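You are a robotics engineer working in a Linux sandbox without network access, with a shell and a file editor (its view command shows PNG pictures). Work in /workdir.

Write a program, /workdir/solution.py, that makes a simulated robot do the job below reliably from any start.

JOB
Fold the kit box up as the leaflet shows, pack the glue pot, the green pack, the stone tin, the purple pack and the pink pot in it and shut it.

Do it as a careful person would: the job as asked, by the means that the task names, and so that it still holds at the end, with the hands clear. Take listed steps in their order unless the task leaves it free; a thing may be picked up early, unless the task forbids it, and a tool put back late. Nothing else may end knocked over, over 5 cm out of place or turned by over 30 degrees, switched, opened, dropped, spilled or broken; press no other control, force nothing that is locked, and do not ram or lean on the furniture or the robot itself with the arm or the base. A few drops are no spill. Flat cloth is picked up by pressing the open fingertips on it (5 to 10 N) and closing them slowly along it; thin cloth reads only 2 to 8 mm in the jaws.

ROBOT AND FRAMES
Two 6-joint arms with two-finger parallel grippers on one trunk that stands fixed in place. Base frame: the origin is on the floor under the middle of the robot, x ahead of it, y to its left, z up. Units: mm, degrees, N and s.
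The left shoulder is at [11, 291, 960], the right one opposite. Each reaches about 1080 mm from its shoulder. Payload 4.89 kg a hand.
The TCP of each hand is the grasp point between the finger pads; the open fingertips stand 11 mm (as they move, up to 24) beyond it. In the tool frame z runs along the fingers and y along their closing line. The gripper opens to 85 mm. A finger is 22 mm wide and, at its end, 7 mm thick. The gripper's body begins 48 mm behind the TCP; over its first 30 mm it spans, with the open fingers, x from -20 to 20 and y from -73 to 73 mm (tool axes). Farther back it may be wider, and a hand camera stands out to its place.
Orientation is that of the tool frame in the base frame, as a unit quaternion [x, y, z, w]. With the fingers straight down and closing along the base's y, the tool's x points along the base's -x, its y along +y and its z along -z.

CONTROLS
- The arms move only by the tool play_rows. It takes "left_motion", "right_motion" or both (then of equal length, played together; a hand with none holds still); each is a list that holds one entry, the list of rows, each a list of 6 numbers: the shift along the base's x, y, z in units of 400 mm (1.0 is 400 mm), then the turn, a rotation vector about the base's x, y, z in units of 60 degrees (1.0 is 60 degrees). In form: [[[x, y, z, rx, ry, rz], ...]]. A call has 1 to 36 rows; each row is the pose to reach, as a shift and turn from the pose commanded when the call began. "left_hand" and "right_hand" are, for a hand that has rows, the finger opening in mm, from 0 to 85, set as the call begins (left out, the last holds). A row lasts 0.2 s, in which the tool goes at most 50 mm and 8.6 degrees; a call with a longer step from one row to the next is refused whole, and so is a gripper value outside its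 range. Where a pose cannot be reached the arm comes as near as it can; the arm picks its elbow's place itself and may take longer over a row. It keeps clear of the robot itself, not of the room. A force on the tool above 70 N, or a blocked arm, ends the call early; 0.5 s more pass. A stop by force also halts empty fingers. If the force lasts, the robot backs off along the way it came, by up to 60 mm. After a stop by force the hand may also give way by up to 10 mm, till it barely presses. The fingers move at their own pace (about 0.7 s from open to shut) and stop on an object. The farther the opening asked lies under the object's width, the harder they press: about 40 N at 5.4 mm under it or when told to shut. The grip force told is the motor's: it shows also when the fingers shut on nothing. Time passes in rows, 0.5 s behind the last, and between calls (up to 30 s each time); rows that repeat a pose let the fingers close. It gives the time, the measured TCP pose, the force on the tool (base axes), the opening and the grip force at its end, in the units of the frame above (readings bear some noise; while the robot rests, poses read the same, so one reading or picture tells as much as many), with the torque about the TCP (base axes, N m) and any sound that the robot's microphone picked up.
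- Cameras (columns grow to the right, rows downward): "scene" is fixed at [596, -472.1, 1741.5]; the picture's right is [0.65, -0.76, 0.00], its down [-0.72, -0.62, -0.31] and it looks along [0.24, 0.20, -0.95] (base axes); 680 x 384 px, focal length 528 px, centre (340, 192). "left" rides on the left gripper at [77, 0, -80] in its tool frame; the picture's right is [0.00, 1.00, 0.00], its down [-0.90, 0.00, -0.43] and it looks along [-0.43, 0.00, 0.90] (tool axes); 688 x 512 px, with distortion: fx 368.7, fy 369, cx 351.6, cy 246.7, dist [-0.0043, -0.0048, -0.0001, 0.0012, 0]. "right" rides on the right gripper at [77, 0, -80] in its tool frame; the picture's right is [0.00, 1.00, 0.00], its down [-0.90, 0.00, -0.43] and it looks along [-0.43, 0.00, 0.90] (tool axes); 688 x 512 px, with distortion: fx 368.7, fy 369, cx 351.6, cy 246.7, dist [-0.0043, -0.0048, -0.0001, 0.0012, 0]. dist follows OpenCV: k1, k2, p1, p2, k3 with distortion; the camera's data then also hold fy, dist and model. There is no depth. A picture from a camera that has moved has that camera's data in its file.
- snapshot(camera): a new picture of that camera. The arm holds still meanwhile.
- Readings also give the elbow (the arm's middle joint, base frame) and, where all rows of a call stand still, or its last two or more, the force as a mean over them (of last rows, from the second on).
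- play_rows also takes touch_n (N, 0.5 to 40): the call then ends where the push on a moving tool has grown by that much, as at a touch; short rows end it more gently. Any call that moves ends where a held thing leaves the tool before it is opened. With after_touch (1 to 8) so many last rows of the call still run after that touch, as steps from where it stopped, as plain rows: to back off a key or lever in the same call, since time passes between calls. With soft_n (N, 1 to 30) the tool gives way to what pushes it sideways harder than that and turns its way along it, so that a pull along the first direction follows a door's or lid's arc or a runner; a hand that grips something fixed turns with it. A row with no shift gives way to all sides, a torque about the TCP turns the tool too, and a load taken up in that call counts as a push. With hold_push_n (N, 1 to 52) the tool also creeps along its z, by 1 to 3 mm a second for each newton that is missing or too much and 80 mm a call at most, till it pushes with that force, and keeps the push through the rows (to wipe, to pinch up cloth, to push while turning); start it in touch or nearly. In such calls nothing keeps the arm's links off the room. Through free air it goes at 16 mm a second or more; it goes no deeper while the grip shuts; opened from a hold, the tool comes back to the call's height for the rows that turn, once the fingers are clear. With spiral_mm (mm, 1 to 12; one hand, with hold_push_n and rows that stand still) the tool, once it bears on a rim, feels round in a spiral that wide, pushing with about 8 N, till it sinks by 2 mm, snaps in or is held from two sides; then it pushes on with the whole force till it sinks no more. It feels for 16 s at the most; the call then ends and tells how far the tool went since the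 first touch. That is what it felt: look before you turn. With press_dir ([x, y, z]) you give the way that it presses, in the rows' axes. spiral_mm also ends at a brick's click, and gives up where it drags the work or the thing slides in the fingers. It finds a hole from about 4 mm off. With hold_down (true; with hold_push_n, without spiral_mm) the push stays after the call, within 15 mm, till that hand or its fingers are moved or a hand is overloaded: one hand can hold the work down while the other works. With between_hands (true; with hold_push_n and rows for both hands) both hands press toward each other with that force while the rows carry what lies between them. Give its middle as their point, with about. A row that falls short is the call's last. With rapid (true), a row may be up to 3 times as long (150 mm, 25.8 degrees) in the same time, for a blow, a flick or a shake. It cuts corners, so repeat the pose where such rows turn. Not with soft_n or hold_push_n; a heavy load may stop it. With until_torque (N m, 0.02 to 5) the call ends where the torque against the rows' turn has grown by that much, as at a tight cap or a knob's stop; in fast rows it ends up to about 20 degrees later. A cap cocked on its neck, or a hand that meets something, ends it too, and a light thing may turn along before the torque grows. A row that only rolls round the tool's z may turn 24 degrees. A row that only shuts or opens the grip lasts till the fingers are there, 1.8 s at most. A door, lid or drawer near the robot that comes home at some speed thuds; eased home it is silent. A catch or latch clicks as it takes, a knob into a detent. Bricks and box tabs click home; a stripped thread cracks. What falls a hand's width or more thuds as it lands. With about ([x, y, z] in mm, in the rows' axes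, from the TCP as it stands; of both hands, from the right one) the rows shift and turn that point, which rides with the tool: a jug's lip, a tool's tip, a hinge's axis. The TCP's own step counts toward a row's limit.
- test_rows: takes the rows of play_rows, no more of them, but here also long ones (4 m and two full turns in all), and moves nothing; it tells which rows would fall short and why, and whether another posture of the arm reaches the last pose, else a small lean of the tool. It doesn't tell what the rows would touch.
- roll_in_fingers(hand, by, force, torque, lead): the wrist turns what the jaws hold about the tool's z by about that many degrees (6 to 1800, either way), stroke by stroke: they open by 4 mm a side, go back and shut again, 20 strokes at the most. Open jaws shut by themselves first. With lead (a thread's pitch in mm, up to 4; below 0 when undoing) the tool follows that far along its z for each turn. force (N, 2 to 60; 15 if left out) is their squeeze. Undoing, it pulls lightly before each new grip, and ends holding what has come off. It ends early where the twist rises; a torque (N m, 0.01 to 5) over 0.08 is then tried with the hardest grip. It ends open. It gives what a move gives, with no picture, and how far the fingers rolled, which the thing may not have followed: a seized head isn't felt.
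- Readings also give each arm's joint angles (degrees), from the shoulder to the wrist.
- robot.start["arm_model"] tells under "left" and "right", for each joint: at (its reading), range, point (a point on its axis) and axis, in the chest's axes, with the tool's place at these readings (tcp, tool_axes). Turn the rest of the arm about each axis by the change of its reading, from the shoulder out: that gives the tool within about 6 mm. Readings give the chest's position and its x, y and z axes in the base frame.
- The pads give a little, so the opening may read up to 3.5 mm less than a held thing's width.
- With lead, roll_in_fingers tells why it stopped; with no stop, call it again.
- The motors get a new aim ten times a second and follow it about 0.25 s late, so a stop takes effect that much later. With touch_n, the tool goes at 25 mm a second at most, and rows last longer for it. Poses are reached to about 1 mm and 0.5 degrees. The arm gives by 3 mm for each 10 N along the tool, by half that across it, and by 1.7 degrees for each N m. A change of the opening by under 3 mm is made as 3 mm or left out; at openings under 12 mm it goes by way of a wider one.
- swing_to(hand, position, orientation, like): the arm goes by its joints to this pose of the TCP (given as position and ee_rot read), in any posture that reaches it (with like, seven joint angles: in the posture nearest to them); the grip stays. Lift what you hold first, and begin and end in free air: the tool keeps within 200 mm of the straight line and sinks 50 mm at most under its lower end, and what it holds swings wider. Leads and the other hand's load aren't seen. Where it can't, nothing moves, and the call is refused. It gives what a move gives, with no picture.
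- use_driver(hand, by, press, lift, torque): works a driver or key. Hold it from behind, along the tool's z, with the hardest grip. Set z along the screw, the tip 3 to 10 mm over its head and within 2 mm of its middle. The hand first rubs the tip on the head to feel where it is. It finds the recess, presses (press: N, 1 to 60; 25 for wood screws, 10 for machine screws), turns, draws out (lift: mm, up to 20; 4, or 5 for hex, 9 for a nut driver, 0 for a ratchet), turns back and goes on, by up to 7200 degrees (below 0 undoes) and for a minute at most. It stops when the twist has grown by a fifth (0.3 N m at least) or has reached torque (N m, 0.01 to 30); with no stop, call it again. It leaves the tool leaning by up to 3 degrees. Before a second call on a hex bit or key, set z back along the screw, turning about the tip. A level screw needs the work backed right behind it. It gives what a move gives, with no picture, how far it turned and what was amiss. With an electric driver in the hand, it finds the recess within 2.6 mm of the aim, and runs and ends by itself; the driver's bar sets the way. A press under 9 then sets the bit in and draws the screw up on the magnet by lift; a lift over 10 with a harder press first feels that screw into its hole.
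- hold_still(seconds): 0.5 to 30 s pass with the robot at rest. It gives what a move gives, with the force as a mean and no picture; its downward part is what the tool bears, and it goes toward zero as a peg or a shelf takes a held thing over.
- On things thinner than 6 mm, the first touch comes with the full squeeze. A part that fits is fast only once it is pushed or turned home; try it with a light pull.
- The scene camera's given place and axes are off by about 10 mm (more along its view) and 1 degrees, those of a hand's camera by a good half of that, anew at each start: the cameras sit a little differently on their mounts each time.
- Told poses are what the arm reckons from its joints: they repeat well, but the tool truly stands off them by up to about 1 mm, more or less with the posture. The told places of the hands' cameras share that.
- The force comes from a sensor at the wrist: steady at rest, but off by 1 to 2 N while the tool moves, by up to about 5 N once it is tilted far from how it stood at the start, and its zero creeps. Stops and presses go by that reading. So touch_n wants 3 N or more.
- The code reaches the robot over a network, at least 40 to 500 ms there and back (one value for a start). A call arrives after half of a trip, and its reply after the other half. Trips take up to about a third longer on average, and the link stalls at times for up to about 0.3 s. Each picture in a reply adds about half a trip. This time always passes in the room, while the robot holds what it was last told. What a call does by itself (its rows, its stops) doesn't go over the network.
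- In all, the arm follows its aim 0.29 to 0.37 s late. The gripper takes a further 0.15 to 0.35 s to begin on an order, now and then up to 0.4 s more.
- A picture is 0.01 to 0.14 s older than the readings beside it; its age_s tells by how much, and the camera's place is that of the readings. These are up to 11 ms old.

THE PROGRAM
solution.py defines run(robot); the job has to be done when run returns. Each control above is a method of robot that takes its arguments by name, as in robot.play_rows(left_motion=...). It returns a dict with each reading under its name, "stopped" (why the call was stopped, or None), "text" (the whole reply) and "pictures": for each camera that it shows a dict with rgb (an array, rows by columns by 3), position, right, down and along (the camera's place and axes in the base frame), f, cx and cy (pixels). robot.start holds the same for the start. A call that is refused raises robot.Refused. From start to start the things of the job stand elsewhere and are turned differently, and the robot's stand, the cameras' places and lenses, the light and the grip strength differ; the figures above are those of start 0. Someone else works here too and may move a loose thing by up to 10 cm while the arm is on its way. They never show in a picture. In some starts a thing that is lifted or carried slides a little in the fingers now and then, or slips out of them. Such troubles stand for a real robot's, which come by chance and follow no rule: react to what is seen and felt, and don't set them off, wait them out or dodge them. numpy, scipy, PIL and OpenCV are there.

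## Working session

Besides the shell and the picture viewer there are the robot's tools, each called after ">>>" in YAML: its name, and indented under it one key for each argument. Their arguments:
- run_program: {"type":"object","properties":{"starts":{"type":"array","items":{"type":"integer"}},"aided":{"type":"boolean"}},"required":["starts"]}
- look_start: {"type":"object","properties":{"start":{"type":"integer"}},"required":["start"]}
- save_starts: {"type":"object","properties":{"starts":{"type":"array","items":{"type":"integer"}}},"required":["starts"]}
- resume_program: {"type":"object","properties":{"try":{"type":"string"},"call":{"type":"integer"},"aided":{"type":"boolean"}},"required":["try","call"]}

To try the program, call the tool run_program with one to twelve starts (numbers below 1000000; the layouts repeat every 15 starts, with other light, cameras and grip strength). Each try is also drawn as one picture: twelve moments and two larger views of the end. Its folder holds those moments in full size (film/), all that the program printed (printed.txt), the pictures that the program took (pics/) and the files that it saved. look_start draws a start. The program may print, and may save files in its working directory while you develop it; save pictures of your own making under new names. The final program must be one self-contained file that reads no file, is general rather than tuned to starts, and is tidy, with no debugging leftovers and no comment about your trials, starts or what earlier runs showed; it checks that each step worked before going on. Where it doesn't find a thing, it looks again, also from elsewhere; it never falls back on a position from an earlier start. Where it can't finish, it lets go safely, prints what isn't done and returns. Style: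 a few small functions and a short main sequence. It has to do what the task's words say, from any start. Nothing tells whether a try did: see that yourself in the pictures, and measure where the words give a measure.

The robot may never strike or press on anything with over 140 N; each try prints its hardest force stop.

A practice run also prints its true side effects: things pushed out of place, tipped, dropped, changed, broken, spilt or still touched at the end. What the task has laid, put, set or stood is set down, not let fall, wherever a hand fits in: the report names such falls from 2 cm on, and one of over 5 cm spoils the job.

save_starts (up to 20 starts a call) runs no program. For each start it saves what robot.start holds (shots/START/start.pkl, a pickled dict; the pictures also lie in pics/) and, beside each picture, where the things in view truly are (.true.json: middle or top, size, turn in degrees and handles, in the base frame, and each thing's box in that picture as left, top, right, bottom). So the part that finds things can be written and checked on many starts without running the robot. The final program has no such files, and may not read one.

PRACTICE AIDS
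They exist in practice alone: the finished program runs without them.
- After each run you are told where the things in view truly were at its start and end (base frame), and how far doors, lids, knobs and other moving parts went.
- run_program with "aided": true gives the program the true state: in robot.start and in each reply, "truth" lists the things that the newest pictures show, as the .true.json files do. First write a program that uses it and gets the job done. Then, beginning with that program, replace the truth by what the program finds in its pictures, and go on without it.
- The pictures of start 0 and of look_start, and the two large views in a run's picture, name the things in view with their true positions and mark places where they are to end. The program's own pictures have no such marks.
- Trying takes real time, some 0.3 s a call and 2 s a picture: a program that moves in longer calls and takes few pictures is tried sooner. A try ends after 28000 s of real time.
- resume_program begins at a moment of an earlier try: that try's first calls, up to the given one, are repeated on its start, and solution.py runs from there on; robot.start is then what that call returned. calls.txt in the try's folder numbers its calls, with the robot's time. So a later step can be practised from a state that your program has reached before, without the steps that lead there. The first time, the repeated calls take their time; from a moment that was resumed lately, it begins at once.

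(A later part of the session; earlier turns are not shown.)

>>> run_program:
  starts: [70,71,72,73,74,75,76,77,78,79]
  aided: true

```text
start 70: the program ran to its end; ended at 1547 s after 676 calls; force stops 0; side effects: kit pearls was dropped, not set down; pink pot was let fall 7 cm into its place; picture: runs/043_start70/film.png
truly, at the start (base frame, mm): kit box middle [777.0, -263.0, 741.0], turned -158.0 degrees; glue pot middle [941.0, -4.0, 756.0], turned 103.0 degrees; kit box inside top [777.0, -264.0, 742.0], turned -158.0 degrees; green pack middle [992.0, -283.0, 750.0], turned 76.0 degrees; stone tin middle [821.0, -39.0, 750.0], turned -67.0 degrees; purple pack middle [975.0, -107.0, 751.0], turned 5.0 degrees; pink pot middle [1002.0, -207.0, 753.0], turned 132.0 degrees; kit box right side middle [672.0, -305.0, 741.0], turned to -0.0 degrees (shut 90.0, open 0.0); brown tray middle [730.0, 153.0, 751.0], turned -90.0 degrees; kit box right back ear middle [713.0, -403.0, 741.0], turned to 0.0 degrees (shut 90.0, open 0.0); kit box right front ear middle [633.0, -206.0, 741.0], turned to -0.0 degrees (shut 90.0, open 0.0); ring stand middle [757.0, 296.0, 763.0], turned 0.0 degrees; kit box right lid wing middle [762.0, -499.0, 741.0], turned to 0.0 degrees (shut 90.0, open 0.0); kit box back wall middle [817.0, -362.0, 741.0], turned to -0.0 degrees (shut 90.0, open 0.0); kit box front wall middle [737.0, -163.0, 741.0], turned to -0.0 degrees (shut 90.0, open 0.0); kit box inner wall middle [715.0, -110.0, 741.0], turned to -0.0 degrees (shut 90.0, open 0.0)
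truly, at the end (base frame, mm): kit box middle [705.0, -46.0, 741.0], turned -180.0 degrees; glue pot middle [661.0, -49.0, 759.0], turned 89.0 degrees; kit box inside top [705.0, -47.0, 742.0], turned -180.0 degrees; green pack middle [710.0, -46.0, 752.0], turned 90.0 degrees; stone tin middle [701.0, -99.0, 752.0], turned -157.0 degrees; kit box lid middle [705.0, -54.0, 809.0], turned to 81.8 degrees (shut 90.0, open 0.0); kit box lid flap middle [705.0, 24.0, 802.0], turned to 93.1 degrees (shut 90.0, open 0.0); kit box back wall middle [706.0, -128.0, 768.0], turned to 86.9 degrees (shut 90.0, open 0.0); kit box right side middle [619.0, -46.0, 768.0], turned to 88.9 degrees (shut 90.0, open 0.0); kit box wall top middle [705.0, 32.0, 794.0], turned to 83.6 degrees (shut 90.0, open 0.0); kit box left lid wing middle [785.0, -47.0, 790.0], turned to 98.4 degrees (shut 90.0, open 0.0); kit box left back ear middle [764.0, -123.0, 768.0], turned to 89.4 degrees (shut 90.0, open 0.0); kit box inner wall middle [705.0, 29.0, 769.0], turned to 95.6 degrees (shut 90.0, open 0.0); kit box right front ear middle [648.0, 32.0, 768.0], turned to 89.6 degrees (shut 90.0, open 0.0); kit box front wall middle [705.0, 35.0, 768.0], turned to 89.5 degrees (shut 90.0, open 0.0); kit box left side middle [792.0, -45.0, 768.0], turned to 88.9 degrees (shut 90.0, open 0.0)
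truly, parts that move: kit box right side turns from 90 (shut) to 0 (open) degrees: -0 at the start, -0 to 151.5 on the way, 88.9 at the end; kit box right back ear turns from 90 (shut) to 0 (open) degrees: 0 at the start, -42.7 to 142.9 on the way, 89.4 at the end; kit box right front ear turns from 90 (shut) to 0 (open) degrees: -0 at the start, -42.7 to 141.3 on the way, 89.6 at the end; kit box right lid wing turns from 90 (shut) to 0 (open) degrees: 0 at the start, 0 to 161.9 on the way, 95.3 at the end; kit box back wall turns from 90 (shut) to 0 (open) degrees: -0 at the start, -1.2 to 90.5 on the way, 86.9 at the end; kit box front wall turns from 90 (shut) to 0 (open) degrees: -0 at the start, -0.1 to 90.5 on the way, 89.5 at the end; kit box inner wall turns from 90 (shut) to 0 (open) degrees: -0 at the start, -0 to 142.4 on the way, 95.6 at the end; kit box wall top turns from 90 (shut) to 0 (open) degrees: -0 at the start, -0 to 84.9 on the way, 83.6 at the end
Done: move the stone tin to a better place
Done: move the glue pot to a better place
Done: move the purple pack to a better place
Done: move the pink pot to a better place
Done: raise the far side
Done: raise the near side
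Done: fold the back ears in
Done: fold the front ears in
Done: crease the inner wall
Done: raise the front wall
Done: lock the front wall
Done: fold the lid's flap
Done: fold the far wing
Done: fold the near wing
Done: raise the back wall
Trouble in the step 'pack the glue pot': it is not in the fingers
Done: pack the glue pot
Trouble in the step 'pack the green pack': it is not in the fingers
Done: pack the green pack
Trouble in the step 'pack the stone tin': it is not in the fingers
Done: pack the stone tin
Trouble in the step 'pack the purple pack': it is not in the fingers
Done: pack the purple pack
Trouble in the step 'pack the pink pot': it is not in the fingers
Done: pack the pink pot
Not done: shut the lid (it did not work in several goes), and all that follows it.

start 71: the program ran to its end; ended at 1388 s after 561 calls; force stops 0; side effects: kit leaves was dropped, not set down; purple pack was let fall 7 cm into its place; picture: runs/043_start71/film.png
truly, at the start (base frame, mm): kit box middle [781.0, -190.0, 741.0], turned 163.0 degrees; glue pot middle [1008.0, -57.0, 756.0], turned -35.0 degrees; kit box inside top [780.0, -191.0, 742.0], turned 163.0 degrees; green pack middle [938.0, -13.0, 750.0], turned 102.0 degrees; stone tin middle [972.0, -220.0, 750.0], turned -118.0 degrees; purple pack middle [1023.0, -400.0, 751.0], turned 175.0 degrees; pink pot middle [956.0, -411.0, 753.0], turned 61.0 degrees; brown tray middle [730.0, 153.0, 751.0], turned -90.0 degrees; kit box right lid wing middle [621.0, -364.0, 741.0], turned to 0.0 degrees (shut 90.0, open 0.0); kit box right back ear middle [642.0, -259.0, 741.0], turned to 0.0 degrees (shut 90.0, open 0.0); ring stand middle [757.0, 296.0, 763.0], turned 0.0 degrees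; kit box lid middle [720.0, -391.0, 741.0], turned to 0.0 degrees (shut 90.0, open 0.0); kit box lid flap middle [692.0, -484.0, 741.0], turned to 0.0 degrees (shut 90.0, open 0.0); kit box right front ear middle [704.0, -55.0, 741.0], turned to -0.0 degrees (shut 90.0, open 0.0); kit box back wall middle [750.0, -292.0, 741.0], turned to -0.0 degrees (shut 90.0, open 0.0); kit box right side middle [673.0, -157.0, 741.0], turned to -0.0 degrees (shut 90.0, open 0.0)
truly, at the end (base frame, mm): kit box middle [706.0, -45.0, 741.0], turned -180.0 degrees; glue pot middle [651.0, -44.0, 759.0], turned -33.0 degrees; kit box inside top [706.0, -47.0, 742.0], turned -180.0 degrees; green pack middle [704.0, -45.0, 752.0], turned 90.0 degrees; stone tin middle [702.0, -97.0, 752.0], turned 153.0 degrees; kit box lid middle [706.0, -49.0, 791.0], turned to 91.9 degrees (shut 90.0, open 0.0); kit box right lid wing middle [626.0, -47.0, 771.0], turned to 95.7 degrees (shut 90.0, open 0.0); kit box right back ear middle [648.0, -123.0, 768.0], turned to 89.6 degrees (shut 90.0, open 0.0); kit box right side middle [619.0, -45.0, 768.0], turned to 89.4 degrees (shut 90.0, open 0.0); kit box back wall middle [706.0, -126.0, 768.0], turned to 90.0 degrees (shut 90.0, open 0.0); kit box wall top middle [706.0, 33.0, 794.0], turned to 82.9 degrees (shut 90.0, open 0.0); kit box right front ear middle [648.0, 33.0, 768.0], turned to 89.6 degrees (shut 90.0, open 0.0); kit box inner wall middle [706.0, 30.0, 769.0], turned to 96.2 degrees (shut 90.0, open 0.0); kit box lid flap middle [706.0, 27.0, 767.0], turned to 88.3 degrees (shut 90.0, open 0.0); kit box front wall middle [706.0, 36.0, 768.0], turned to 89.5 degrees (shut 90.0, open 0.0); kit box left side middle [792.0,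 -45.0, 768.0], turned to 89.4 degrees (shut 90.0, open 0.0)
truly, parts that move: kit box right lid wing turns from 90 (shut) to 0 (open) degrees: 0 at the start, 0 to 161.3 on the way, 95.7 at the end; kit box right back ear turns from 90 (shut) to 0 (open) degrees: 0 at the start, -44.5 to 142.4 on the way, 89.6 at the end; kit box lid turns from 90 (shut) to 0 (open) degrees: 0 at the start, -1.3 to 91.9 on the way, 91.9 at the end; kit box lid flap turns from 90 (shut) to 0 (open) degrees: 0 at the start, 0 to 114.3 on the way, 88.3 at the end; kit box right front ear turns from 90 (shut) to 0 (open) degrees: -0 at the start, -44.5 to 140.3 on the way, 89.6 at the end; kit box back wall turns from 90 (shut) to 0 (open) degrees: -0 at the start, -1.2 to 90.5 on the way, 90 at the end; kit box right side turns from 90 (shut) to 0 (open) degrees: -0 at the start, -0 to 152 on the way, 89.4 at the end; kit box left lid wing turns from 90 (shut) to 0 (open) degrees: 0 at the start, 0 to 162.3 on the way, 96.3 at the end
Done: move the glue pot to a better place
Done: move the green pack to a better place
Done: raise the far side
Done: raise the near side
Done: fold the back ears in
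Done: fold the front ears in
Done: crease the inner wall
Done: raise the front wall
Done: lock the front wall
Done: fold the lid's flap
Done: fold the far wing
Done: fold the near wing
Done: raise the back wall
Trouble in the step 'pack the glue pot': it is not in the fingers
Done: pack the glue pot
Trouble in the step 'pack the green pack': it is not in the fingers
Done: pack the green pack
Trouble in the step 'pack the stone tin': it is not in the fingers
Done: pack the stone tin
Trouble in the step 'pack the purple pack': it is not in the fingers
Done: pack the purple pack
Trouble in the step 'pack the pink pot': it is not in the fingers
Done: pack the pink pot
Done: shut the lid

start 72: the program ran to its end; ended at 1644 s after 680 calls; force stops 0; side effects: none; picture: runs/043_start72/film.png
truly, at the start (base frame, mm): kit box middle [774.0, -202.0, 741.0], turned 159.0 degrees; glue pot middle [964.0, -221.0, 756.0], turned -149.0 degrees; kit box inside top [774.0, -203.0, 742.0], turned 159.0 degrees; green pack middle [997.0, -68.0, 750.0], turned -80.0 degrees; stone tin middle [989.0, -142.0, 750.0], turned 18.0 degrees; purple pack middle [998.0, -382.0, 751.0], turned 4.0 degrees; pink pot middle [1014.0, -291.0, 753.0], turned 40.0 degrees; kit box right lid wing middle [602.0, -364.0, 741.0], turned to 0.0 degrees (shut 90.0, open 0.0); kit box right back ear middle [631.0, -261.0, 741.0], turned to 0.0 degrees (shut 90.0, open 0.0); kit box lid flap middle [664.0, -489.0, 741.0], turned to 0.0 degrees (shut 90.0, open 0.0); kit box lid middle [699.0, -397.0, 741.0], turned to 0.0 degrees (shut 90.0, open 0.0); brown tray middle [730.0, 153.0, 751.0], turned -90.0 degrees; kit box back wall middle [736.0, -302.0, 741.0],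 turned to -0.0 degrees (shut 90.0, open 0.0); kit box right front ear middle [708.0, -62.0, 741.0], turned to -0.0 degrees (shut 90.0, open 0.0); ring stand middle [757.0, 296.0, 763.0], turned 0.0 degrees; kit box right side middle [669.0, -161.0, 741.0], turned to -0.0 degrees (shut 90.0, open 0.0)
truly, at the end (base frame, mm): kit box middle [700.0, 0.0, 741.0], turned 178.0 degrees; kit box inside top [700.0, -1.0, 742.0], turned 178.0 degrees; green pack middle [697.0, 0.0, 759.0], turned -93.0 degrees; stone tin middle [718.0, -41.0, 752.0], turned -118.0 degrees; kit box lid middle [700.0, -6.0, 794.0], turned to 91.8 degrees (shut 90.0, open 0.0); kit box right back ear middle [640.0, -76.0, 767.0], turned to 89.5 degrees (shut 90.0, open 0.0); kit box right lid wing middle [620.0, 0.0, 774.0], turned to 96.1 degrees (shut 90.0, open 0.0); kit box back wall middle [697.0, -82.0, 768.0], turned to 87.6 degrees (shut 90.0, open 0.0); kit box right side middle [614.0, 3.0, 768.0], turned to 91.5 degrees (shut 90.0, open 0.0); kit box left back ear middle [754.0, -80.0, 767.0], turned to 89.5 degrees (shut 90.0, open 0.0); kit box wall top middle [702.0, 78.0, 794.0], turned to 83.4 degrees (shut 90.0, open 0.0); kit box lid flap middle [702.0, 71.0, 773.0], turned to 87.9 degrees (shut 90.0, open 0.0); kit box right front ear middle [646.0, 80.0, 767.0], turned to 89.6 degrees (shut 90.0, open 0.0); kit box inner wall middle [702.0, 75.0, 769.0], turned to 95.8 degrees (shut 90.0, open 0.0); kit box left side middle [785.0, -3.0, 768.0], turned to 91.5 degrees (shut 90.0, open 0.0); kit box front wall middle [702.0, 81.0, 768.0], turned to 89.5 degrees (shut 90.0, open 0.0)
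truly, parts that move: kit box right lid wing turns from 90 (shut) to 0 (open) degrees: 0 at the start, 0 to 162.4 on the way, 96.1 at the end; kit box right back ear turns from 90 (shut) to 0 (open) degrees: 0 at the start, -46.8 to 143.3 on the way, 89.5 at the end; kit box lid flap turns from 90 (shut) to 0 (open) degrees: 0 at the start, 0 to 133.4 on the way, 87.9 at the end; kit box lid turns from 90 (shut) to 0 (open) degrees: 0 at the start, -1.2 to 91.9 on the way, 91.8 at the end; kit box back wall turns from 90 (shut) to 0 (open) degrees: -0 at the start, -1.2 to 90.5 on the way, 87.6 at the end; kit box right front ear turns from 90 (shut) to 0 (open) degrees: -0 at the start, -46.9 to 143.2 on the way, 89.6 at the end; kit box right side turns from 90 (shut) to 0 (open) degrees: -0 at the start, -0 to 152.6 on the way, 91.5 at the end; kit box left lid wing turns from 90 (shut) to 0 (open) degrees: 0 at the start, 0 to 164.8 on the way, 97.6 at the end
Done: move the green pack to a better place
Done: move the stone tin to a better place
Done: raise the far side
Done: raise the near side
Done: fold the back ears in
Done: fold the front ears in
Done: crease the inner wall
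Done: raise the front wall
Done: lock the front wall
Done: fold the lid's flap
Done: fold the far wing
Done: fold the near wing
Done: raise the back wall
Trouble in the step 'pack the glue pot': it is not in the fingers
Done: pack the glue pot
Trouble in the step 'pack the green pack': it is not in the fingers
Trouble in the step 'pack the green pack': something is in the fingers' way
Trouble in the step 'pack the green pack': something is in the fingers' way
Done: pack the green pack
Trouble in the step 'pack the stone tin': it is not in the fingers
Done: pack the stone tin
Trouble in the step 'pack the purple pack': it is not in the fingers
Done: pack the purple pack
Trouble in the step 'pack the pink pot': it is not in the fingers
Done: pack the pink pot
Done: shut the lid

start 73: the program ran to its end; ended at 1544 s after 685 calls; force stops 0; side effects: kit backs broken; kit backs was dropped, not set down; kit leaves was dropped, not set down; kit pearls was dropped, not set down; green pack was let fall 6 cm into its place; purple pack was let fall 5 cm into its place; picture: runs/043_start73/film.png
truly, at the start (base frame, mm): kit box middle [770.0, -146.0, 741.0], turned 159.0 degrees; glue pot middle [1008.0, -180.0, 756.0], turned 22.0 degrees; kit box inside top [769.0, -148.0, 742.0], turned 159.0 degrees; green pack middle [982.0, -94.0, 750.0], turned 2.0 degrees; stone tin middle [963.0, -276.0, 750.0], turned -142.0 degrees; purple pack middle [987.0, -450.0, 751.0], turned 8.0 degrees; pink pot middle [906.0, -387.0, 753.0], turned 22.0 degrees; kit box right lid wing middle [597.0, -308.0, 741.0], turned to 0.0 degrees (shut 90.0, open 0.0); kit box lid flap middle [659.0, -433.0, 741.0], turned to 0.0 degrees (shut 90.0,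 open 0.0); kit box right front ear middle [703.0, -6.0, 741.0], turned to -0.0 degrees (shut 90.0, open 0.0); kit box lid middle [694.0, -342.0, 741.0], turned to 0.0 degrees (shut 90.0, open 0.0); kit box right back ear middle [627.0, -205.0, 741.0], turned to 0.0 degrees (shut 90.0, open 0.0); kit box right side middle [665.0, -106.0, 741.0], turned to -0.0 degrees (shut 90.0, open 0.0); brown tray middle [730.0, 153.0, 751.0], turned -90.0 degrees; kit box back wall middle [731.0, -246.0, 741.0], turned to -0.0 degrees (shut 90.0, open 0.0); kit box front wall middle [808.0, -47.0, 741.0], turned to -0.0 degrees (shut 90.0, open 0.0)
truly, at the end (base frame, mm): kit box middle [701.0, 17.0, 741.0], turned 179.0 degrees; glue pot middle [654.0, -4.0, 759.0], turned -90.0 degrees; kit box inside top [701.0, 16.0, 742.0], turned 179.0 degrees; green pack middle [775.0, 20.0, 763.0], turned -81.0 degrees; purple pack middle [736.0, 14.0, 764.0], turned -85.0 degrees; pink pot middle [773.0, 72.0, 759.0], turned 91.0 degrees; kit box lid flap middle [701.0, -34.0, 934.0], turned to 63.3 degrees (shut 90.0, open 0.0); kit box lid middle [700.0, -76.0, 856.0], turned to 52.9 degrees (shut 90.0, open 0.0); kit box right lid wing middle [620.0, -54.0, 855.0], turned to 96.6 degrees (shut 90.0, open 0.0); kit box left lid wing middle [780.0, -56.0, 855.0], turned to 96.3 degrees (shut 90.0, open 0.0); kit box right back ear middle [643.0, -60.0, 767.0], turned to 88.7 degrees (shut 90.0, open 0.0); kit box back wall middle [700.0, -80.0, 762.0], turned to 52.2 degrees (shut 90.0, open 0.0); kit box left back ear middle [757.0, -62.0, 767.0], turned to 88.7 degrees (shut 90.0, open 0.0); kit box right side middle [616.0, 18.0, 768.0], turned to 91.5 degrees (shut 90.0, open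 0.0); kit box wall top middle [702.0, 95.0, 794.0], turned to 84.0 degrees (shut 90.0, open 0.0); kit box left side middle [787.0, 16.0, 768.0], turned to 91.5 degrees (shut 90.0, open 0.0)
truly, parts that move: kit box right lid wing turns from 90 (shut) to 0 (open) degrees: 0 at the start, 0 to 162.8 on the way, 96.6 at the end; kit box lid flap turns from 90 (shut) to 0 (open) degrees: 0 at the start, 0 to 108.6 on the way, 63.3 at the end; kit box right front ear turns from 90 (shut) to 0 (open) degrees: -0 at the start, -57.6 to 140.1 on the way, 89.6 at the end; kit box lid turns from 90 (shut) to 0 (open) degrees: 0 at the start, -1.3 to 86.8 on the way, 52.9 at the end; kit box right back ear turns from 90 (shut) to 0 (open) degrees: 0 at the start, -57.5 to 144.3 on the way, 88.7 at the end; kit box right side turns from 90 (shut) to 0 (open) degrees: -0 at the start, -0.1 to 155.4 on the way, 91.5 at the end; kit box back wall turns from 90 (shut) to 0 (open) degrees: -0 at the start, -1.2 to 90.8 on the way, 52.2 at the end; kit box front wall turns from 90 (shut) to 0 (open) degrees: -0 at the start, -0.1 to 90.5 on the way, 89.5 at the end
Done: move the glue pot to a better place
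Done: move the green pack to a better place
Done: move the purple pack to a better place
Done: raise the far side
Done: raise the near side
Done: fold the back ears in
Done: fold the front ears in
Done: crease the inner wall
Done: raise the front wall
Done: lock the front wall
Done: fold the lid's flap
Done: fold the far wing
Done: fold the near wing
Done: raise the back wall
Trouble in the step 'pack the glue pot': it is not in the fingers
Done: pack the glue pot
Trouble in the step 'pack the green pack': it is not in the fingers
Done: pack the green pack
Trouble in the step 'pack the stone tin': it is not in the fingers
Trouble in the step 'pack the stone tin': it is not in the fingers
Done: pack the stone tin
Trouble in the step 'pack the purple pack': it is not in the fingers
Done: pack the purple pack
Trouble in the step 'pack the pink pot': it is not in the fingers
Done: pack the pink pot
Trouble in the step 'shut the lid': the box is not to be seen
Not done: shut the lid (it did not work in several goes), and all that follows it.

start 74: the program ran to its end; ended at 1687 s after 627 calls; force stops 0; side effects: kit pearls was dropped, not set down; pink pot was let fall 8 cm into its place; picture: runs/043_start74/film.png
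truly, at the start (base frame, mm): kit box middle [750.0, -212.0, 741.0], turned 147.0 degrees; glue pot middle [1012.0, -112.0, 756.0], turned -71.0 degrees; kit box inside top [749.0, -213.0, 742.0], turned 147.0 degrees; green pack middle [985.0, -199.0, 750.0], turned -19.0 degrees; stone tin middle [912.0, -374.0, 750.0], turned -151.0 degrees; purple pack middle [1000.0, -293.0, 751.0], turned 125.0 degrees; pink pot middle [1012.0, -427.0, 753.0], turned -122.0 degrees; kit box lid flap middle [581.0, -469.0, 741.0], turned to 0.0 degrees (shut 90.0, open 0.0); kit box right lid wing middle [547.0, -333.0, 741.0], turned to 0.0 degrees (shut 90.0, open 0.0); kit box lid middle [635.0, -387.0, 741.0], turned to -0.0 degrees (shut 90.0, open 0.0); kit box right front ear middle [715.0, -61.0, 741.0], turned to -0.0 degrees (shut 90.0, open 0.0); kit box left lid wing middle [718.0, -446.0, 741.0], turned to 0.0 degrees (shut 90.0, open 0.0); brown tray middle [730.0, 153.0, 751.0], turned -90.0 degrees; kit box right back ear middle [598.0, -239.0, 741.0], turned to 0.0 degrees (shut 90.0, open 0.0); kit box back wall middle [691.0, -301.0, 741.0], turned to -0.0 degrees (shut 90.0, open 0.0); kit box right side middle [656.0, -150.0, 741.0], turned to -0.0 degrees (shut 90.0, open 0.0)
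truly, at the end (base frame, mm): kit box middle [710.0, -14.0, 741.0], turned -179.0 degrees; glue pot middle [650.0, -27.0, 759.0], turned -88.0 degrees; kit box inside top [710.0, -16.0, 742.0], turned -179.0 degrees; green pack middle [708.0, -22.0, 752.0], turned -1.0 degrees; stone tin middle [706.0, -73.0, 752.0], turned 124.0 degrees; kit box lid middle [710.0, -20.0, 795.0], turned to 91.6 degrees (shut 90.0, open 0.0); kit box right back ear middle [653.0, -93.0, 767.0], turned to 89.5 degrees (shut 90.0, open 0.0); kit box right lid wing middle [629.0, -18.0, 774.0], turned to 94.2 degrees (shut 90.0, open 0.0); kit box back wall middle [710.0, -96.0, 768.0], turned to 87.6 degrees (shut 90.0, open 0.0); kit box right side middle [624.0, -15.0, 768.0], turned to 91.5 degrees (shut 90.0, open 0.0); kit box wall top middle [709.0, 64.0, 794.0], turned to 87.8 degrees (shut 90.0, open 0.0); kit box left back ear middle [767.0, -91.0, 767.0], turned to 89.5 degrees (shut 90.0, open 0.0); kit box lid flap middle [709.0, 57.0, 774.0], turned to 88.1 degrees (shut 90.0, open 0.0); kit box right front ear middle [652.0, 63.0, 767.0], turned to 89.6 degrees (shut 90.0, open 0.0); kit box left lid wing middle [790.0, -16.0, 774.0], turned to 94.6 degrees (shut 90.0, open 0.0); kit box inner wall middle [709.0, 61.0, 768.0], turned to 91.4 degrees (shut 90.0, open 0.0)
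truly, parts that move: kit box lid flap turns from 90 (shut) to 0 (open) degrees: 0 at the start, 0 to 135.3 on the way, 88.1 at the end; kit box right lid wing turns from 90 (shut) to 0 (open) degrees: 0 at the start, 0 to 161.4 on the way, 94.2 at the end; kit box lid turns from 90 (shut) to 0 (open) degrees: -0 at the start, -0 to 92 on the way, 91.6 at the end; kit box right front ear turns from 90 (shut) to 0 (open) degrees: -0 at the start, -55.8 to 138.8 on the way, 89.6 at the end; kit box left lid wing turns from 90 (shut) to 0 (open) degrees: 0 at the start, 0 to 164.1 on the way, 94.6 at the end; kit box right back ear turns from 90 (shut) to 0 (open) degrees: 0 at the start, -55.8 to 144.5 on the way, 89.5 at the end; kit box back wall turns from 90 (shut) to 0 (open) degrees: -0 at the start, -1.1 to 90.5 on the way, 87.6 at the end; kit box right side turns from 90 (shut) to 0 (open) degrees: -0 at the start, -0 to 154.9 on the way, 91.5 at the end
Done: move the glue pot to a better place
Done: raise the far side
Done: raise the near side
Done: fold the back ears in
Done: fold the front ears in
Done: crease the inner wall
Done: raise the front wall
Done: lock the front wall
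Done: fold the lid's flap
Done: fold the far wing
Done: fold the near wing
Done: raise the back wall
Trouble in the step 'pack the glue pot': it is not in the fingers
Done: pack the glue pot
Trouble in the step 'pack the green pack': it is not in the fingers
Done: pack the green pack
Trouble in the step 'pack the stone tin': it is not in the fingers
Done: pack the stone tin
Trouble in the step 'pack the purple pack': it is not in the fingers
Done: pack the purple pack
Trouble in the step 'pack the pink pot': it is not in the fingers
Done: pack the pink pot
Done: shut the lid

start 75: the program ran to its end; ended at 1474 s after 576 calls; force stops 0; side effects: kit stones was dropped, not set down; stone tin was let fall 7 cm into its place; picture: runs/043_start75/film.png
truly, at the start (base frame, mm): kit box middle [731.0, -222.0, 741.0], turned -167.0 degrees; glue pot middle [976.0, -88.0, 756.0], turned 174.0 degrees; kit box inside top [731.0, -224.0, 742.0], turned -167.0 degrees; green pack middle [1012.0, -204.0, 750.0], turned -21.0 degrees; stone tin middle [952.0, -333.0, 750.0], turned -36.0 degrees; purple pack middle [1007.0, -447.0, 751.0], turned -92.0 degrees; pink pot middle [1024.0, -365.0, 753.0], turned -96.0 degrees; brown tray middle [730.0, 153.0, 751.0], turned -90.0 degrees; kit box inner wall middle [693.0, -62.0, 741.0], turned to -0.0 degrees (shut 90.0, open 0.0); kit box wall top middle [700.0, -90.0, 741.0], turned to -0.0 degrees (shut 90.0, open 0.0); kit box right front ear middle [597.0, -144.0, 741.0], turned to -0.0 degrees (shut 90.0, open 0.0); kit box front wall middle [706.0, -118.0, 741.0], turned to -0.0 degrees (shut 90.0, open 0.0); kit box right back ear middle [646.0, -351.0, 741.0], turned to 0.0 degrees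 (shut 90.0, open 0.0); kit box right side middle [621.0, -248.0, 741.0], turned to 0.0 degrees (shut 90.0, open 0.0); ring stand middle [757.0, 296.0, 763.0], turned 0.0 degrees; kit box right lid wing middle [679.0, -453.0, 741.0], turned to 0.0 degrees (shut 90.0, open 0.0)
truly, at the end (base frame, mm): kit box middle [703.0, -48.0, 741.0], turned -179.0 degrees; glue pot middle [648.0, -49.0, 759.0], turned 168.0 degrees; kit box inside top [703.0, -49.0, 742.0], turned -179.0 degrees; stone tin middle [753.0, -100.0, 752.0], turned -102.0 degrees; purple pack middle [750.0, -35.0, 753.0], turned 1.0 degrees; kit box lid middle [703.0, -53.0, 791.0], turned to 93.0 degrees (shut 90.0, open 0.0); kit box right lid wing middle [622.0, -51.0, 770.0], turned to 95.9 degrees (shut 90.0, open 0.0); kit box right back ear middle [646.0, -127.0, 768.0], turned to 89.6 degrees (shut 90.0, open 0.0); kit box right side middle [616.0, -49.0, 768.0], turned to 89.5 degrees (shut 90.0, open 0.0); kit box back wall middle [704.0, -129.0, 768.0], turned to 89.3 degrees (shut 90.0, open 0.0); kit box wall top middle [701.0, 30.0, 794.0], turned to 84.5 degrees (shut 90.0, open 0.0); kit box right front ear middle [644.0, 29.0, 768.0], turned to 89.6 degrees (shut 90.0, open 0.0); kit box left back ear middle [762.0, -125.0, 768.0], turned to 89.6 degrees (shut 90.0, open 0.0); kit box inner wall middle [701.0, 27.0, 768.0], turned to 94.7 degrees (shut 90.0, open 0.0); kit box lid flap middle [701.0, 24.0, 766.0], turned to 87.0 degrees (shut 90.0, open 0.0); kit box front wall middle [701.0, 33.0, 768.0], turned to 89.5 degrees (shut 90.0, open 0.0)
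truly, parts that move: kit box inner wall turns from 90 (shut) to 0 (open) degrees: -0 at the start, -0 to 142.1 on the way, 94.7 at the end; kit box wall top turns from 90 (shut) to 0 (open) degrees: -0 at the start, -0 to 86.1 on the way, 84.5 at the end; kit box right front ear turns from 90 (shut) to 0 (open) degrees: -0 at the start, -45 to 142.8 on the way, 89.6 at the end; kit box front wall turns from 90 (shut) to 0 (open) degrees: -0 at the start, -0 to 90.5 on the way, 89.5 at the end; kit box right back ear turns from 90 (shut) to 0 (open) degrees: 0 at the start, -44.9 to 143.2 on the way, 89.6 at the end; kit box right side turns from 90 (shut) to 0 (open) degrees: 0 at the start, 0 to 152.1 on the way, 89.5 at the end; kit box right lid wing turns from 90 (shut) to 0 (open) degrees: 0 at the start, 0 to 162.1 on the way, 95.9 at the end; door turns from 0 (shut) to 100 (open) degrees: 0 at the start, 0 to 0 on the way, 0 at the end
Done: move the glue pot to a better place
Done: move the green pack to a better place
Trouble in the step 'move the purple pack to a better place': it is not in the fingers
Done: move the purple pack to a better place
Done: move the pink pot to a better place
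Done: raise the far side
Done: raise the near side
Done: fold the back ears in
Done: fold the front ears in
Done: crease the inner wall
Done: raise the front wall
Done: lock the front wall
Done: fold the lid's flap
Done: fold the far wing
Done: fold the near wing
Done: raise the back wall
Trouble in the step 'pack the glue pot': it is not in the fingers
Done: pack the glue pot
Trouble in the step 'pack the green pack': it is not in the fingers
Done: pack the green pack
Trouble in the step 'pack the stone tin': it is not in the fingers
Done: pack the stone tin
Trouble in the step 'pack the purple pack': it is not in the fingers
Done: pack the purple pack
Trouble in the step 'pack the pink pot': it is not in the fingers
Done: pack the pink pot
Done: shut the lid

start 76: the program ran to its end; ended at 1513 s after 666 calls; force stops 0; side effects: kit leaves broken; stall tray was pushed out of place; kit backs was dropped, not set down; kit leaves was dropped, not set down; green pack was let fall 7 cm into its place; purple pack was let fall 6 cm into its place; picture: runs/043_start76/film.png
truly, at the start (base frame, mm): kit box middle [785.0, -156.0, 741.0], turned 172.0 degrees; glue pot middle [944.0, -353.0, 756.0], turned 32.0 degrees; kit box inside top [784.0, -158.0, 742.0], turned 172.0 degrees; green pack middle [914.0, -478.0, 750.0], turned -158.0 degrees; stone tin middle [991.0, -15.0, 750.0], turned 121.0 degrees; purple pack middle [985.0, -139.0, 751.0], turned -157.0 degrees; pink pot middle [981.0, -473.0, 753.0], turned 58.0 degrees; brown tray middle [730.0, 153.0, 751.0], turned -90.0 degrees; kit box right front ear middle [688.0, -35.0, 741.0], turned to -0.0 degrees (shut 90.0, open 0.0); kit box right lid wing middle [654.0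, -353.0, 741.0], turned to 0.0 degrees (shut 90.0, open 0.0); kit box right side middle [673.0, -141.0, 741.0], turned to -0.0 degrees (shut 90.0, open 0.0); kit box right back ear middle [659.0, -246.0, 741.0], turned to 0.0 degrees (shut 90.0, open 0.0); kit box inner wall middle [807.0, 7.0, 741.0], turned to -0.0 degrees (shut 90.0, open 0.0); kit box wall top middle [803.0, -21.0, 741.0], turned to -0.0 degrees (shut 90.0, open 0.0); ring stand middle [757.0, 296.0, 763.0], turned 0.0 degrees; kit box front wall middle [799.0, -50.0, 741.0], turned to -0.0 degrees (shut 90.0, open 0.0)
truly, at the end (base frame, mm): kit box middle [701.0, 45.0, 741.0], turned 179.0 degrees; glue pot middle [652.0, 41.0, 759.0], turned 86.0 degrees; kit box inside top [701.0, 44.0, 742.0], turned 179.0 degrees; green pack middle [771.0, 86.0, 759.0], turned -93.0 degrees; stone tin middle [695.0, -12.0, 752.0], turned -12.0 degrees; purple pack middle [774.0, 39.0, 763.0], turned 94.0 degrees; pink pot middle [698.0, 88.0, 756.0], turned 129.0 degrees; kit box lid flap middle [700.0, -4.0, 934.0], turned to 63.0 degrees (shut 90.0, open 0.0); kit box lid middle [699.0, -47.0, 856.0], turned to 53.2 degrees (shut 90.0, open 0.0); kit box right lid wing middle [619.0, -24.0, 854.0], turned to 96.0 degrees (shut 90.0, open 0.0); kit box left lid wing middle [779.0, -28.0, 854.0], turned to 97.0 degrees (shut 90.0, open 0.0); kit box right back ear middle [642.0, -32.0, 767.0], turned to 88.7 degrees (shut 90.0, open 0.0); kit box back wall middle [699.0, -51.0, 762.0], turned to 52.5 degrees (shut 90.0, open 0.0); kit box left back ear middle [756.0, -35.0, 767.0], turned to 88.7 degrees (shut 90.0, open 0.0); kit box right side middle [616.0, 47.0, 768.0], turned to 91.5 degrees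 (shut 90.0, open 0.0); kit box right front ear middle [647.0, 124.0, 767.0], turned to 89.6 degrees (shut 90.0, open 0.0)
truly, parts that move: kit box right front ear turns from 90 (shut) to 0 (open) degrees: -0 at the start, -53 to 140.4 on the way, 89.6 at the end; kit box right lid wing turns from 90 (shut) to 0 (open) degrees: 0 at the start, 0 to 162 on the way, 96 at the end; kit box right side turns from 90 (shut) to 0 (open) degrees: -0 at the start, -0.1 to 154.1 on the way, 91.5 at the end; kit box right back ear turns from 90 (shut) to 0 (open) degrees: 0 at the start, -52.9 to 142.9 on the way, 88.7 at the end; kit box inner wall turns from 90 (shut) to 0 (open) degrees: -0 at the start, -0 to 141.9 on the way, 96.9 at the end; kit box wall top turns from 90 (shut) to 0 (open) degrees: -0 at the start, -0 to 83.5 on the way, 82.3 at the end; kit box front wall turns from 90 (shut) to 0 (open) degrees: -0 at the start, -0 to 90.5 on the way, 89.5 at the end; kit box lid turns from 90 (shut) to 0 (open) degrees: 0 at the start, -1.2 to 86.7 on the way, 53.2 at the end
Done: move the green pack to a better place
Done: move the stone tin to a better place
Done: move the purple pack to a better place
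Done: move the pink pot to a better place
Done: raise the far side
Done: raise the near side
Done: fold the back ears in
Done: fold the front ears in
Done: crease the inner wall
Done: raise the front wall
Done: lock the front wall
Done: fold the lid's flap
Done: fold the far wing
Done: fold the near wing
Done: raise the back wall
Trouble in the step 'pack the glue pot': it is not in the fingers
Done: pack the glue pot
Trouble in the step 'pack the green pack': it is not in the fingers
Done: pack the green pack
Trouble in the step 'pack the stone tin': it is not in the fingers
Done: pack the stone tin
Trouble in the step 'pack the purple pack': it is not in the fingers
Done: pack the purple pack
Trouble in the step 'pack the pink pot': it is not in the fingers
Done: pack the pink pot
Trouble in the step 'shut the lid': the box is not to be seen
Not done: shut the lid (it did not work in several goes), and all that follows it.

start 77: the program ran to its end; ended at 1520 s after 658 calls; force stops 0; side effects: kit stones was dropped, not set down; kit leaves was dropped, not set down; kit pearls was dropped, not set down; stone tin was let fall 7 cm into its place; purple pack was let fall 6 cm into its place; pink pot was let fall 7 cm into its place; picture: runs/043_start77/film.png
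truly, at the start (base frame, mm): kit box middle [739.0, -256.0, 741.0], turned -168.0 degrees; glue pot middle [997.0, -195.0, 756.0], turned -175.0 degrees; kit box inside top [740.0, -257.0, 742.0], turned -168.0 degrees; green pack middle [911.0, -133.0, 750.0], turned -86.0 degrees; stone tin middle [928.0, -232.0, 750.0], turned 154.0 degrees; purple pack middle [977.0, -355.0, 751.0], turned 47.0 degrees; pink pot middle [965.0, -437.0, 753.0], turned -93.0 degrees; brown tray middle [730.0, 103.0, 751.0], turned -90.0 degrees; kit box right side middle [629.0, -279.0, 741.0], turned to 0.0 degrees (shut 90.0, open 0.0); kit box right back ear middle [651.0, -383.0, 741.0], turned to 0.0 degrees (shut 90.0, open 0.0); ring stand middle [757.0, 247.0, 763.0], turned 0.0 degrees; kit box right front ear middle [607.0, -174.0, 741.0], turned to -0.0 degrees (shut 90.0, open 0.0); kit box inner wall middle [705.0, -95.0, 741.0], turned to -0.0 degrees (shut 90.0, open 0.0); kit box wall top middle [711.0, -123.0, 741.0], turned to -0.0 degrees (shut 90.0, open 0.0); kit box right lid wing middle [683.0, -485.0, 741.0], turned to 0.0 degrees (shut 90.0, open 0.0); kit box front wall middle [717.0, -151.0, 741.0], turned to -0.0 degrees (shut 90.0, open 0.0)
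truly, at the end (base frame, mm): kit box middle [702.0, -75.0, 741.0], turned 179.0 degrees; kit box inside top [702.0, -77.0, 742.0], turned 179.0 degrees; green pack middle [702.0, -75.0, 759.0], turned -93.0 degrees; purple pack middle [748.0, -59.0, 758.0], turned 88.0 degrees; pink pot middle [771.0, -20.0, 759.0], turned 78.0 degrees; kit box lid middle [702.0, -84.0, 808.0], turned to 82.3 degrees (shut 90.0, open 0.0); kit box lid flap middle [703.0, -6.0, 800.0], turned to 93.0 degrees (shut 90.0, open 0.0); kit box back wall middle [700.0, -157.0, 768.0], turned to 86.9 degrees (shut 90.0, open 0.0); kit box right side middle [615.0, -73.0, 768.0], turned to 89.0 degrees (shut 90.0, open 0.0); kit box wall top middle [704.0, 3.0, 794.0], turned to 83.0 degrees (shut 90.0, open 0.0); kit box left lid wing middle [781.0, -78.0, 789.0], turned to 98.8 degrees (shut 90.0, open 0.0); kit box left back ear middle [758.0, -154.0, 768.0], turned to 89.4 degrees (shut 90.0, open 0.0); kit box inner wall middle [704.0, 0.0, 769.0], turned to 96.2 degrees (shut 90.0, open 0.0); kit box right front ear middle [646.0, 4.0, 768.0], turned to 89.6 degrees (shut 90.0, open 0.0); kit box left side middle [789.0, -77.0, 768.0], turned to 88.9 degrees (shut 90.0, open 0.0); kit box front wall middle [704.0, 6.0, 768.0], turned to 89.5 degrees (shut 90.0, open 0.0)
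truly, parts that move: kit box right side turns from 90 (shut) to 0 (open) degrees: 0 at the start, -0.1 to 152.7 on the way, 89 at the end; kit box right back ear turns from 90 (shut) to 0 (open) degrees: 0 at the start, -47.2 to 142.8 on the way, 89.4 at the end; kit box right front ear turns from 90 (shut) to 0 (open) degrees: -0 at the start, -47.2 to 140 on the way, 89.6 at the end; kit box inner wall turns from 90 (shut) to 0 (open) degrees: -0 at the start, -0 to 139.7 on the way, 96.2 at the end; kit box wall top turns from 90 (shut) to 0 (open) degrees: -0 at the start, -0.6 to 86 on the way, 83 at the end; kit box right lid wing turns from 90 (shut) to 0 (open) degrees: 0 at the start, 0 to 162.5 on the way, 96.1 at the end; kit box front wall turns from 90 (shut) to 0 (open) degrees: -0 at the start, -0.1 to 90.5 on the way, 89.5 at the end; kit box left front ear turns from 90 (shut) to 0 (open) degrees: -0 at the start, -48 to 138.2 on the way, 89.6 at the end
Done: raise the far side
Done: raise the near side
Done: fold the back ears in
Done: fold the front ears in
Done: crease the inner wall
Done: raise the front wall
Done: lock the front wall
Done: fold the lid's flap
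Done: fold the far wing
Done: fold the near wing
Done: raise the back wall
Trouble in the step 'pack the glue pot': it is not in the fingers
Done: pack the glue pot
Trouble in the step 'pack the green pack': it is not in the fingers
Trouble in the step 'pack the green pack': something is in the fingers' way
Trouble in the step 'pack the green pack': something is in the fingers' way
Done: pack the green pack
Trouble in the step 'pack the stone tin': it is not in the fingers
Done: pack the stone tin
Trouble in the step 'pack the purple pack': it is not in the fingers
Done: pack the purple pack
Trouble in the step 'pack the pink pot': it is not in the fingers
Done: pack the pink pot
Trouble in the step 'shut the lid': the box is not to be seen
Trouble in the step 'shut the lid': the box is not to be seen
Not done: shut the lid (it did not work in several goes), and all that follows it.

start 78: the program ran to its end; ended at 1526 s after 590 calls; force stops 0; side effects: kit leaves was dropped, not set down; purple pack was let fall 5 cm into its place; picture: runs/043_start78/film.png
truly, at the start (base frame, mm): kit box middle [736.0, -182.0, 741.0], turned 153.0 degrees; glue pot middle [965.0, -32.0, 756.0], turned 46.0 degrees; kit box inside top [735.0, -184.0, 742.0], turned 153.0 degrees; green pack middle [975.0, -115.0, 750.0], turned 52.0 degrees; stone tin middle [906.0, -282.0, 750.0], turned -88.0 degrees; purple pack middle [970.0, -288.0, 751.0], turned 150.0 degrees; pink pot middle [944.0, -360.0, 753.0], turned 118.0 degrees; brown tray middle [730.0, 153.0, 751.0], turned -90.0 degrees; kit box right lid wing middle [548.0, -326.0, 741.0], turned to 0.0 degrees (shut 90.0, open 0.0); kit box right front ear middle [684.0, -36.0,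 741.0], turned to -0.0 degrees (shut 90.0, open 0.0); kit box lid flap middle [597.0, -457.0, 741.0], turned to 0.0 degrees (shut 90.0, open 0.0); kit box lid middle [641.0, -369.0, 741.0], turned to -0.0 degrees (shut 90.0, open 0.0); kit box right side middle [636.0, -131.0, 741.0], turned to -0.0 degrees (shut 90.0, open 0.0); kit box inner wall middle [811.0, -36.0, 741.0], turned to -0.0 degrees (shut 90.0, open 0.0); kit box right back ear middle [588.0, -226.0, 741.0], turned to 0.0 degrees (shut 90.0, open 0.0); kit box wall top middle [798.0, -61.0, 741.0], turned to -0.0 degrees (shut 90.0, open 0.0)
truly, at the end (base frame, mm): kit box middle [705.0, -42.0, 741.0], turned -179.0 degrees; glue pot middle [649.0, -41.0, 759.0], turned 48.0 degrees; kit box inside top [705.0, -43.0, 742.0], turned -179.0 degrees; green pack middle [702.0, -41.0, 752.0], turned 91.0 degrees; stone tin middle [702.0, -91.0, 752.0], turned 123.0 degrees; purple pack middle [754.0, -40.0, 753.0], turned 1.0 degrees; pink pot middle [700.0, 0.0, 756.0], turned -123.0 degrees; kit box lid middle [705.0, -46.0, 791.0], turned to 92.1 degrees (shut 90.0, open 0.0); kit box right lid wing middle [625.0, -44.0, 770.0], turned to 96.7 degrees (shut 90.0, open 0.0); kit box right back ear middle [648.0, -120.0, 768.0], turned to 89.6 degrees (shut 90.0, open 0.0); kit box right side middle [618.0, -43.0, 768.0], turned to 89.4 degrees (shut 90.0, open 0.0); kit box back wall middle [705.0, -122.0, 768.0], turned to 90.1 degrees (shut 90.0, open 0.0); kit box wall top middle [704.0, 36.0, 794.0], turned to 82.2 degrees (shut 90.0, open 0.0); kit box right front ear middle [647.0, 36.0, 768.0], turned to 89.6 degrees (shut 90.0, open 0.0); kit box left back ear middle [763.0, -119.0, 768.0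], turned to 89.6 degrees (shut 90.0, open 0.0); kit box inner wall middle [704.0, 33.0, 769.0], turned to 97.0 degrees (shut 90.0, open 0.0)
truly, parts that move: kit box right lid wing turns from 90 (shut) to 0 (open) degrees: 0 at the start, 0 to 162.8 on the way, 96.7 at the end; kit box right front ear turns from 90 (shut) to 0 (open) degrees: -0 at the start, -56.2 to 140 on the way, 89.6 at the end; kit box lid flap turns from 90 (shut) to 0 (open) degrees: 0 at the start, 0 to 116.5 on the way, 88.1 at the end; kit box lid turns from 90 (shut) to 0 (open) degrees: -0 at the start, -1.4 to 92.1 on the way, 92.1 at the end; kit box right side turns from 90 (shut) to 0 (open) degrees: -0 at the start, -0 to 155.1 on the way, 89.4 at the end; kit box inner wall turns from 90 (shut) to 0 (open) degrees: -0 at the start, -0 to 140.7 on the way, 97 at the end; kit box right back ear turns from 90 (shut) to 0 (open) degrees: 0 at the start, -56.2 to 146.1 on the way, 89.6 at the end; kit box wall top turns from 90 (shut) to 0 (open) degrees: -0 at the start, -0 to 84 on the way, 82.2 at the end
Done: move the glue pot to a better place
Done: move the green pack to a better place
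Done: raise the far side
Done: raise the near side
Done: fold the back ears in
Done: fold the front ears in
Done: crease the inner wall
Done: raise the front wall
Done: lock the front wall
Done: fold the lid's flap
Done: fold the far wing
Done: fold the near wing
Done: raise the back wall
Trouble in the step 'pack the glue pot': it is not in the fingers
Done: pack the glue pot
Trouble in the step 'pack the green pack': it is not in the fingers
Done: pack the green pack
Trouble in the step 'pack the stone tin': it is not in the fingers
Done: pack the stone tin
Trouble in the step 'pack the purple pack': it is not in the fingers
Done: pack the purple pack
Trouble in the step 'pack the pink pot': it is not in the fingers
Done: pack the pink pot
Done: shut the lid

start 79: the program ran to its end; ended at 1757 s after 662 calls; force stops 0; side effects: kit pearls was dropped, not set down; pink pot was let fall 7 cm into its place; picture: runs/043_start79/film.png
truly, at the start (base frame, mm): kit box middle [796.0, -148.0, 741.0], turned -179.0 degrees; glue pot middle [978.0, -110.0, 756.0], turned -5.0 degrees; kit box inside top [796.0, -150.0, 742.0], turned -179.0 degrees; green pack middle [992.0, -183.0, 750.0], turned -29.0 degrees; stone tin middle [996.0, -259.0, 750.0], turned -61.0 degrees; purple pack middle [1024.0, -17.0, 751.0], turned -59.0 degrees; pink pot middle [962.0, -466.0, 753.0], turned -77.0 degrees; brown tray middle [730.0, 153.0, 751.0], turned -90.0 degrees; kit box right front ear middle [682.0, -43.0, 741.0], turned to -0.0 degrees (shut 90.0, open 0.0); kit box right lid wing middle [696.0, -363.0, 741.0], turned to 0.0 degrees (shut 90.0, open 0.0); kit box right back ear middle [685.0, -256.0, 741.0], turned to 0.0 degrees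 (shut 90.0, open 0.0); kit box inner wall middle [793.0, 17.0, 741.0], turned to -0.0 degrees (shut 90.0, open 0.0); kit box lid middle [799.0, -358.0, 741.0], turned to 0.0 degrees (shut 90.0, open 0.0); kit box wall top middle [793.0, -12.0, 741.0], turned to -0.0 degrees (shut 90.0, open 0.0); kit box back wall middle [797.0, -255.0, 741.0], turned to -0.0 degrees (shut 90.0, open 0.0); kit box lid flap middle [800.0, -456.0, 741.0], turned to 0.0 degrees (shut 90.0, open 0.0)
truly, at the end (base frame, mm): kit box middle [704.0, -43.0, 741.0], turned -179.0 degrees; glue pot middle [644.0, -42.0, 759.0], turned -78.0 degrees; kit box inside top [704.0, -44.0, 742.0], turned -179.0 degrees; green pack middle [710.0, -44.0, 752.0], turned -179.0 degrees; purple pack middle [762.0, -42.0, 753.0], turned -89.0 degrees; kit box lid middle [704.0, -49.0, 791.0], turned to 93.6 degrees (shut 90.0, open 0.0); kit box right lid wing middle [624.0, -47.0, 771.0], turned to 95.6 degrees (shut 90.0, open 0.0); kit box right back ear middle [647.0, -121.0, 768.0], turned to 89.5 degrees (shut 90.0, open 0.0); kit box right side middle [617.0, -44.0, 768.0], turned to 89.5 degrees (shut 90.0, open 0.0); kit box back wall middle [705.0, -124.0, 768.0], turned to 88.2 degrees (shut 90.0, open 0.0); kit box wall top middle [703.0, 35.0, 794.0], turned to 83.7 degrees (shut 90.0, open 0.0); kit box right front ear middle [646.0, 34.0, 768.0], turned to 89.6 degrees (shut 90.0, open 0.0); kit box left back ear middle [763.0, -120.0, 768.0], turned to 89.5 degrees (shut 90.0, open 0.0); kit box lid flap middle [703.0, 28.0, 767.0], turned to 86.3 degrees (shut 90.0, open 0.0); kit box inner wall middle [703.0, 32.0, 769.0], turned to 95.5 degrees (shut 90.0, open 0.0); kit box front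 wall middle [703.0, 38.0, 768.0], turned to 89.5 degrees (shut 90.0, open 0.0)
truly, parts that move: kit box right front ear turns from 90 (shut) to 0 (open) degrees: -0 at the start, -52.1 to 142.9 on the way, 89.6 at the end; kit box right lid wing turns from 90 (shut) to 0 (open) degrees: 0 at the start, 0 to 161.6 on the way, 95.6 at the end; kit box right back ear turns from 90 (shut) to 0 (open) degrees: 0 at the start, -52 to 143.3 on the way, 89.5 at the end; kit box inner wall turns from 90 (shut) to 0 (open) degrees: -0 at the start, -0 to 141.2 on the way, 95.5 at the end; kit box lid turns from 90 (shut) to 0 (open) degrees: 0 at the start, -1.2 to 93.6 on the way, 93.6 at the end; kit box wall top turns from 90 (shut) to 0 (open) degrees: -0 at the start, -0.4 to 85.3 on the way, 83.7 at the end; kit box back wall turns from 90 (shut) to 0 (open) degrees: -0 at the start, -1.2 to 90.5 on the way, 88.2 at the end; kit box lid flap turns from 90 (shut) to 0 (open) degrees: 0 at the start, 0 to 111.7 on the way, 86.3 at the end
Done: move the glue pot to a better place
Done: move the green pack to a better place
Done: move the purple pack to a better place
Done: move the pink pot to a better place
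Done: raise the far side
Done: raise the near side
Done: fold the back ears in
Done: fold the front ears in
Done: crease the inner wall
Done: raise the front wall
Done: lock the front wall
Done: fold the lid's flap
Done: fold the far wing
Done: fold the near wing
Done: raise the back wall
Trouble in the step 'pack the glue pot': it is not in the fingers
Done: pack the glue pot
Trouble in the step 'pack the green pack': it is not in the fingers
Done: pack the green pack
Trouble in the step 'pack the stone tin': it is not in the fingers
Done: pack the stone tin
Trouble in the step 'pack the purple pack': it is not in the fingers
Done: pack the purple pack
Trouble in the step 'pack the pink pot': it is not in the fingers
Done: pack the pink pot
Done: shut the lid
```

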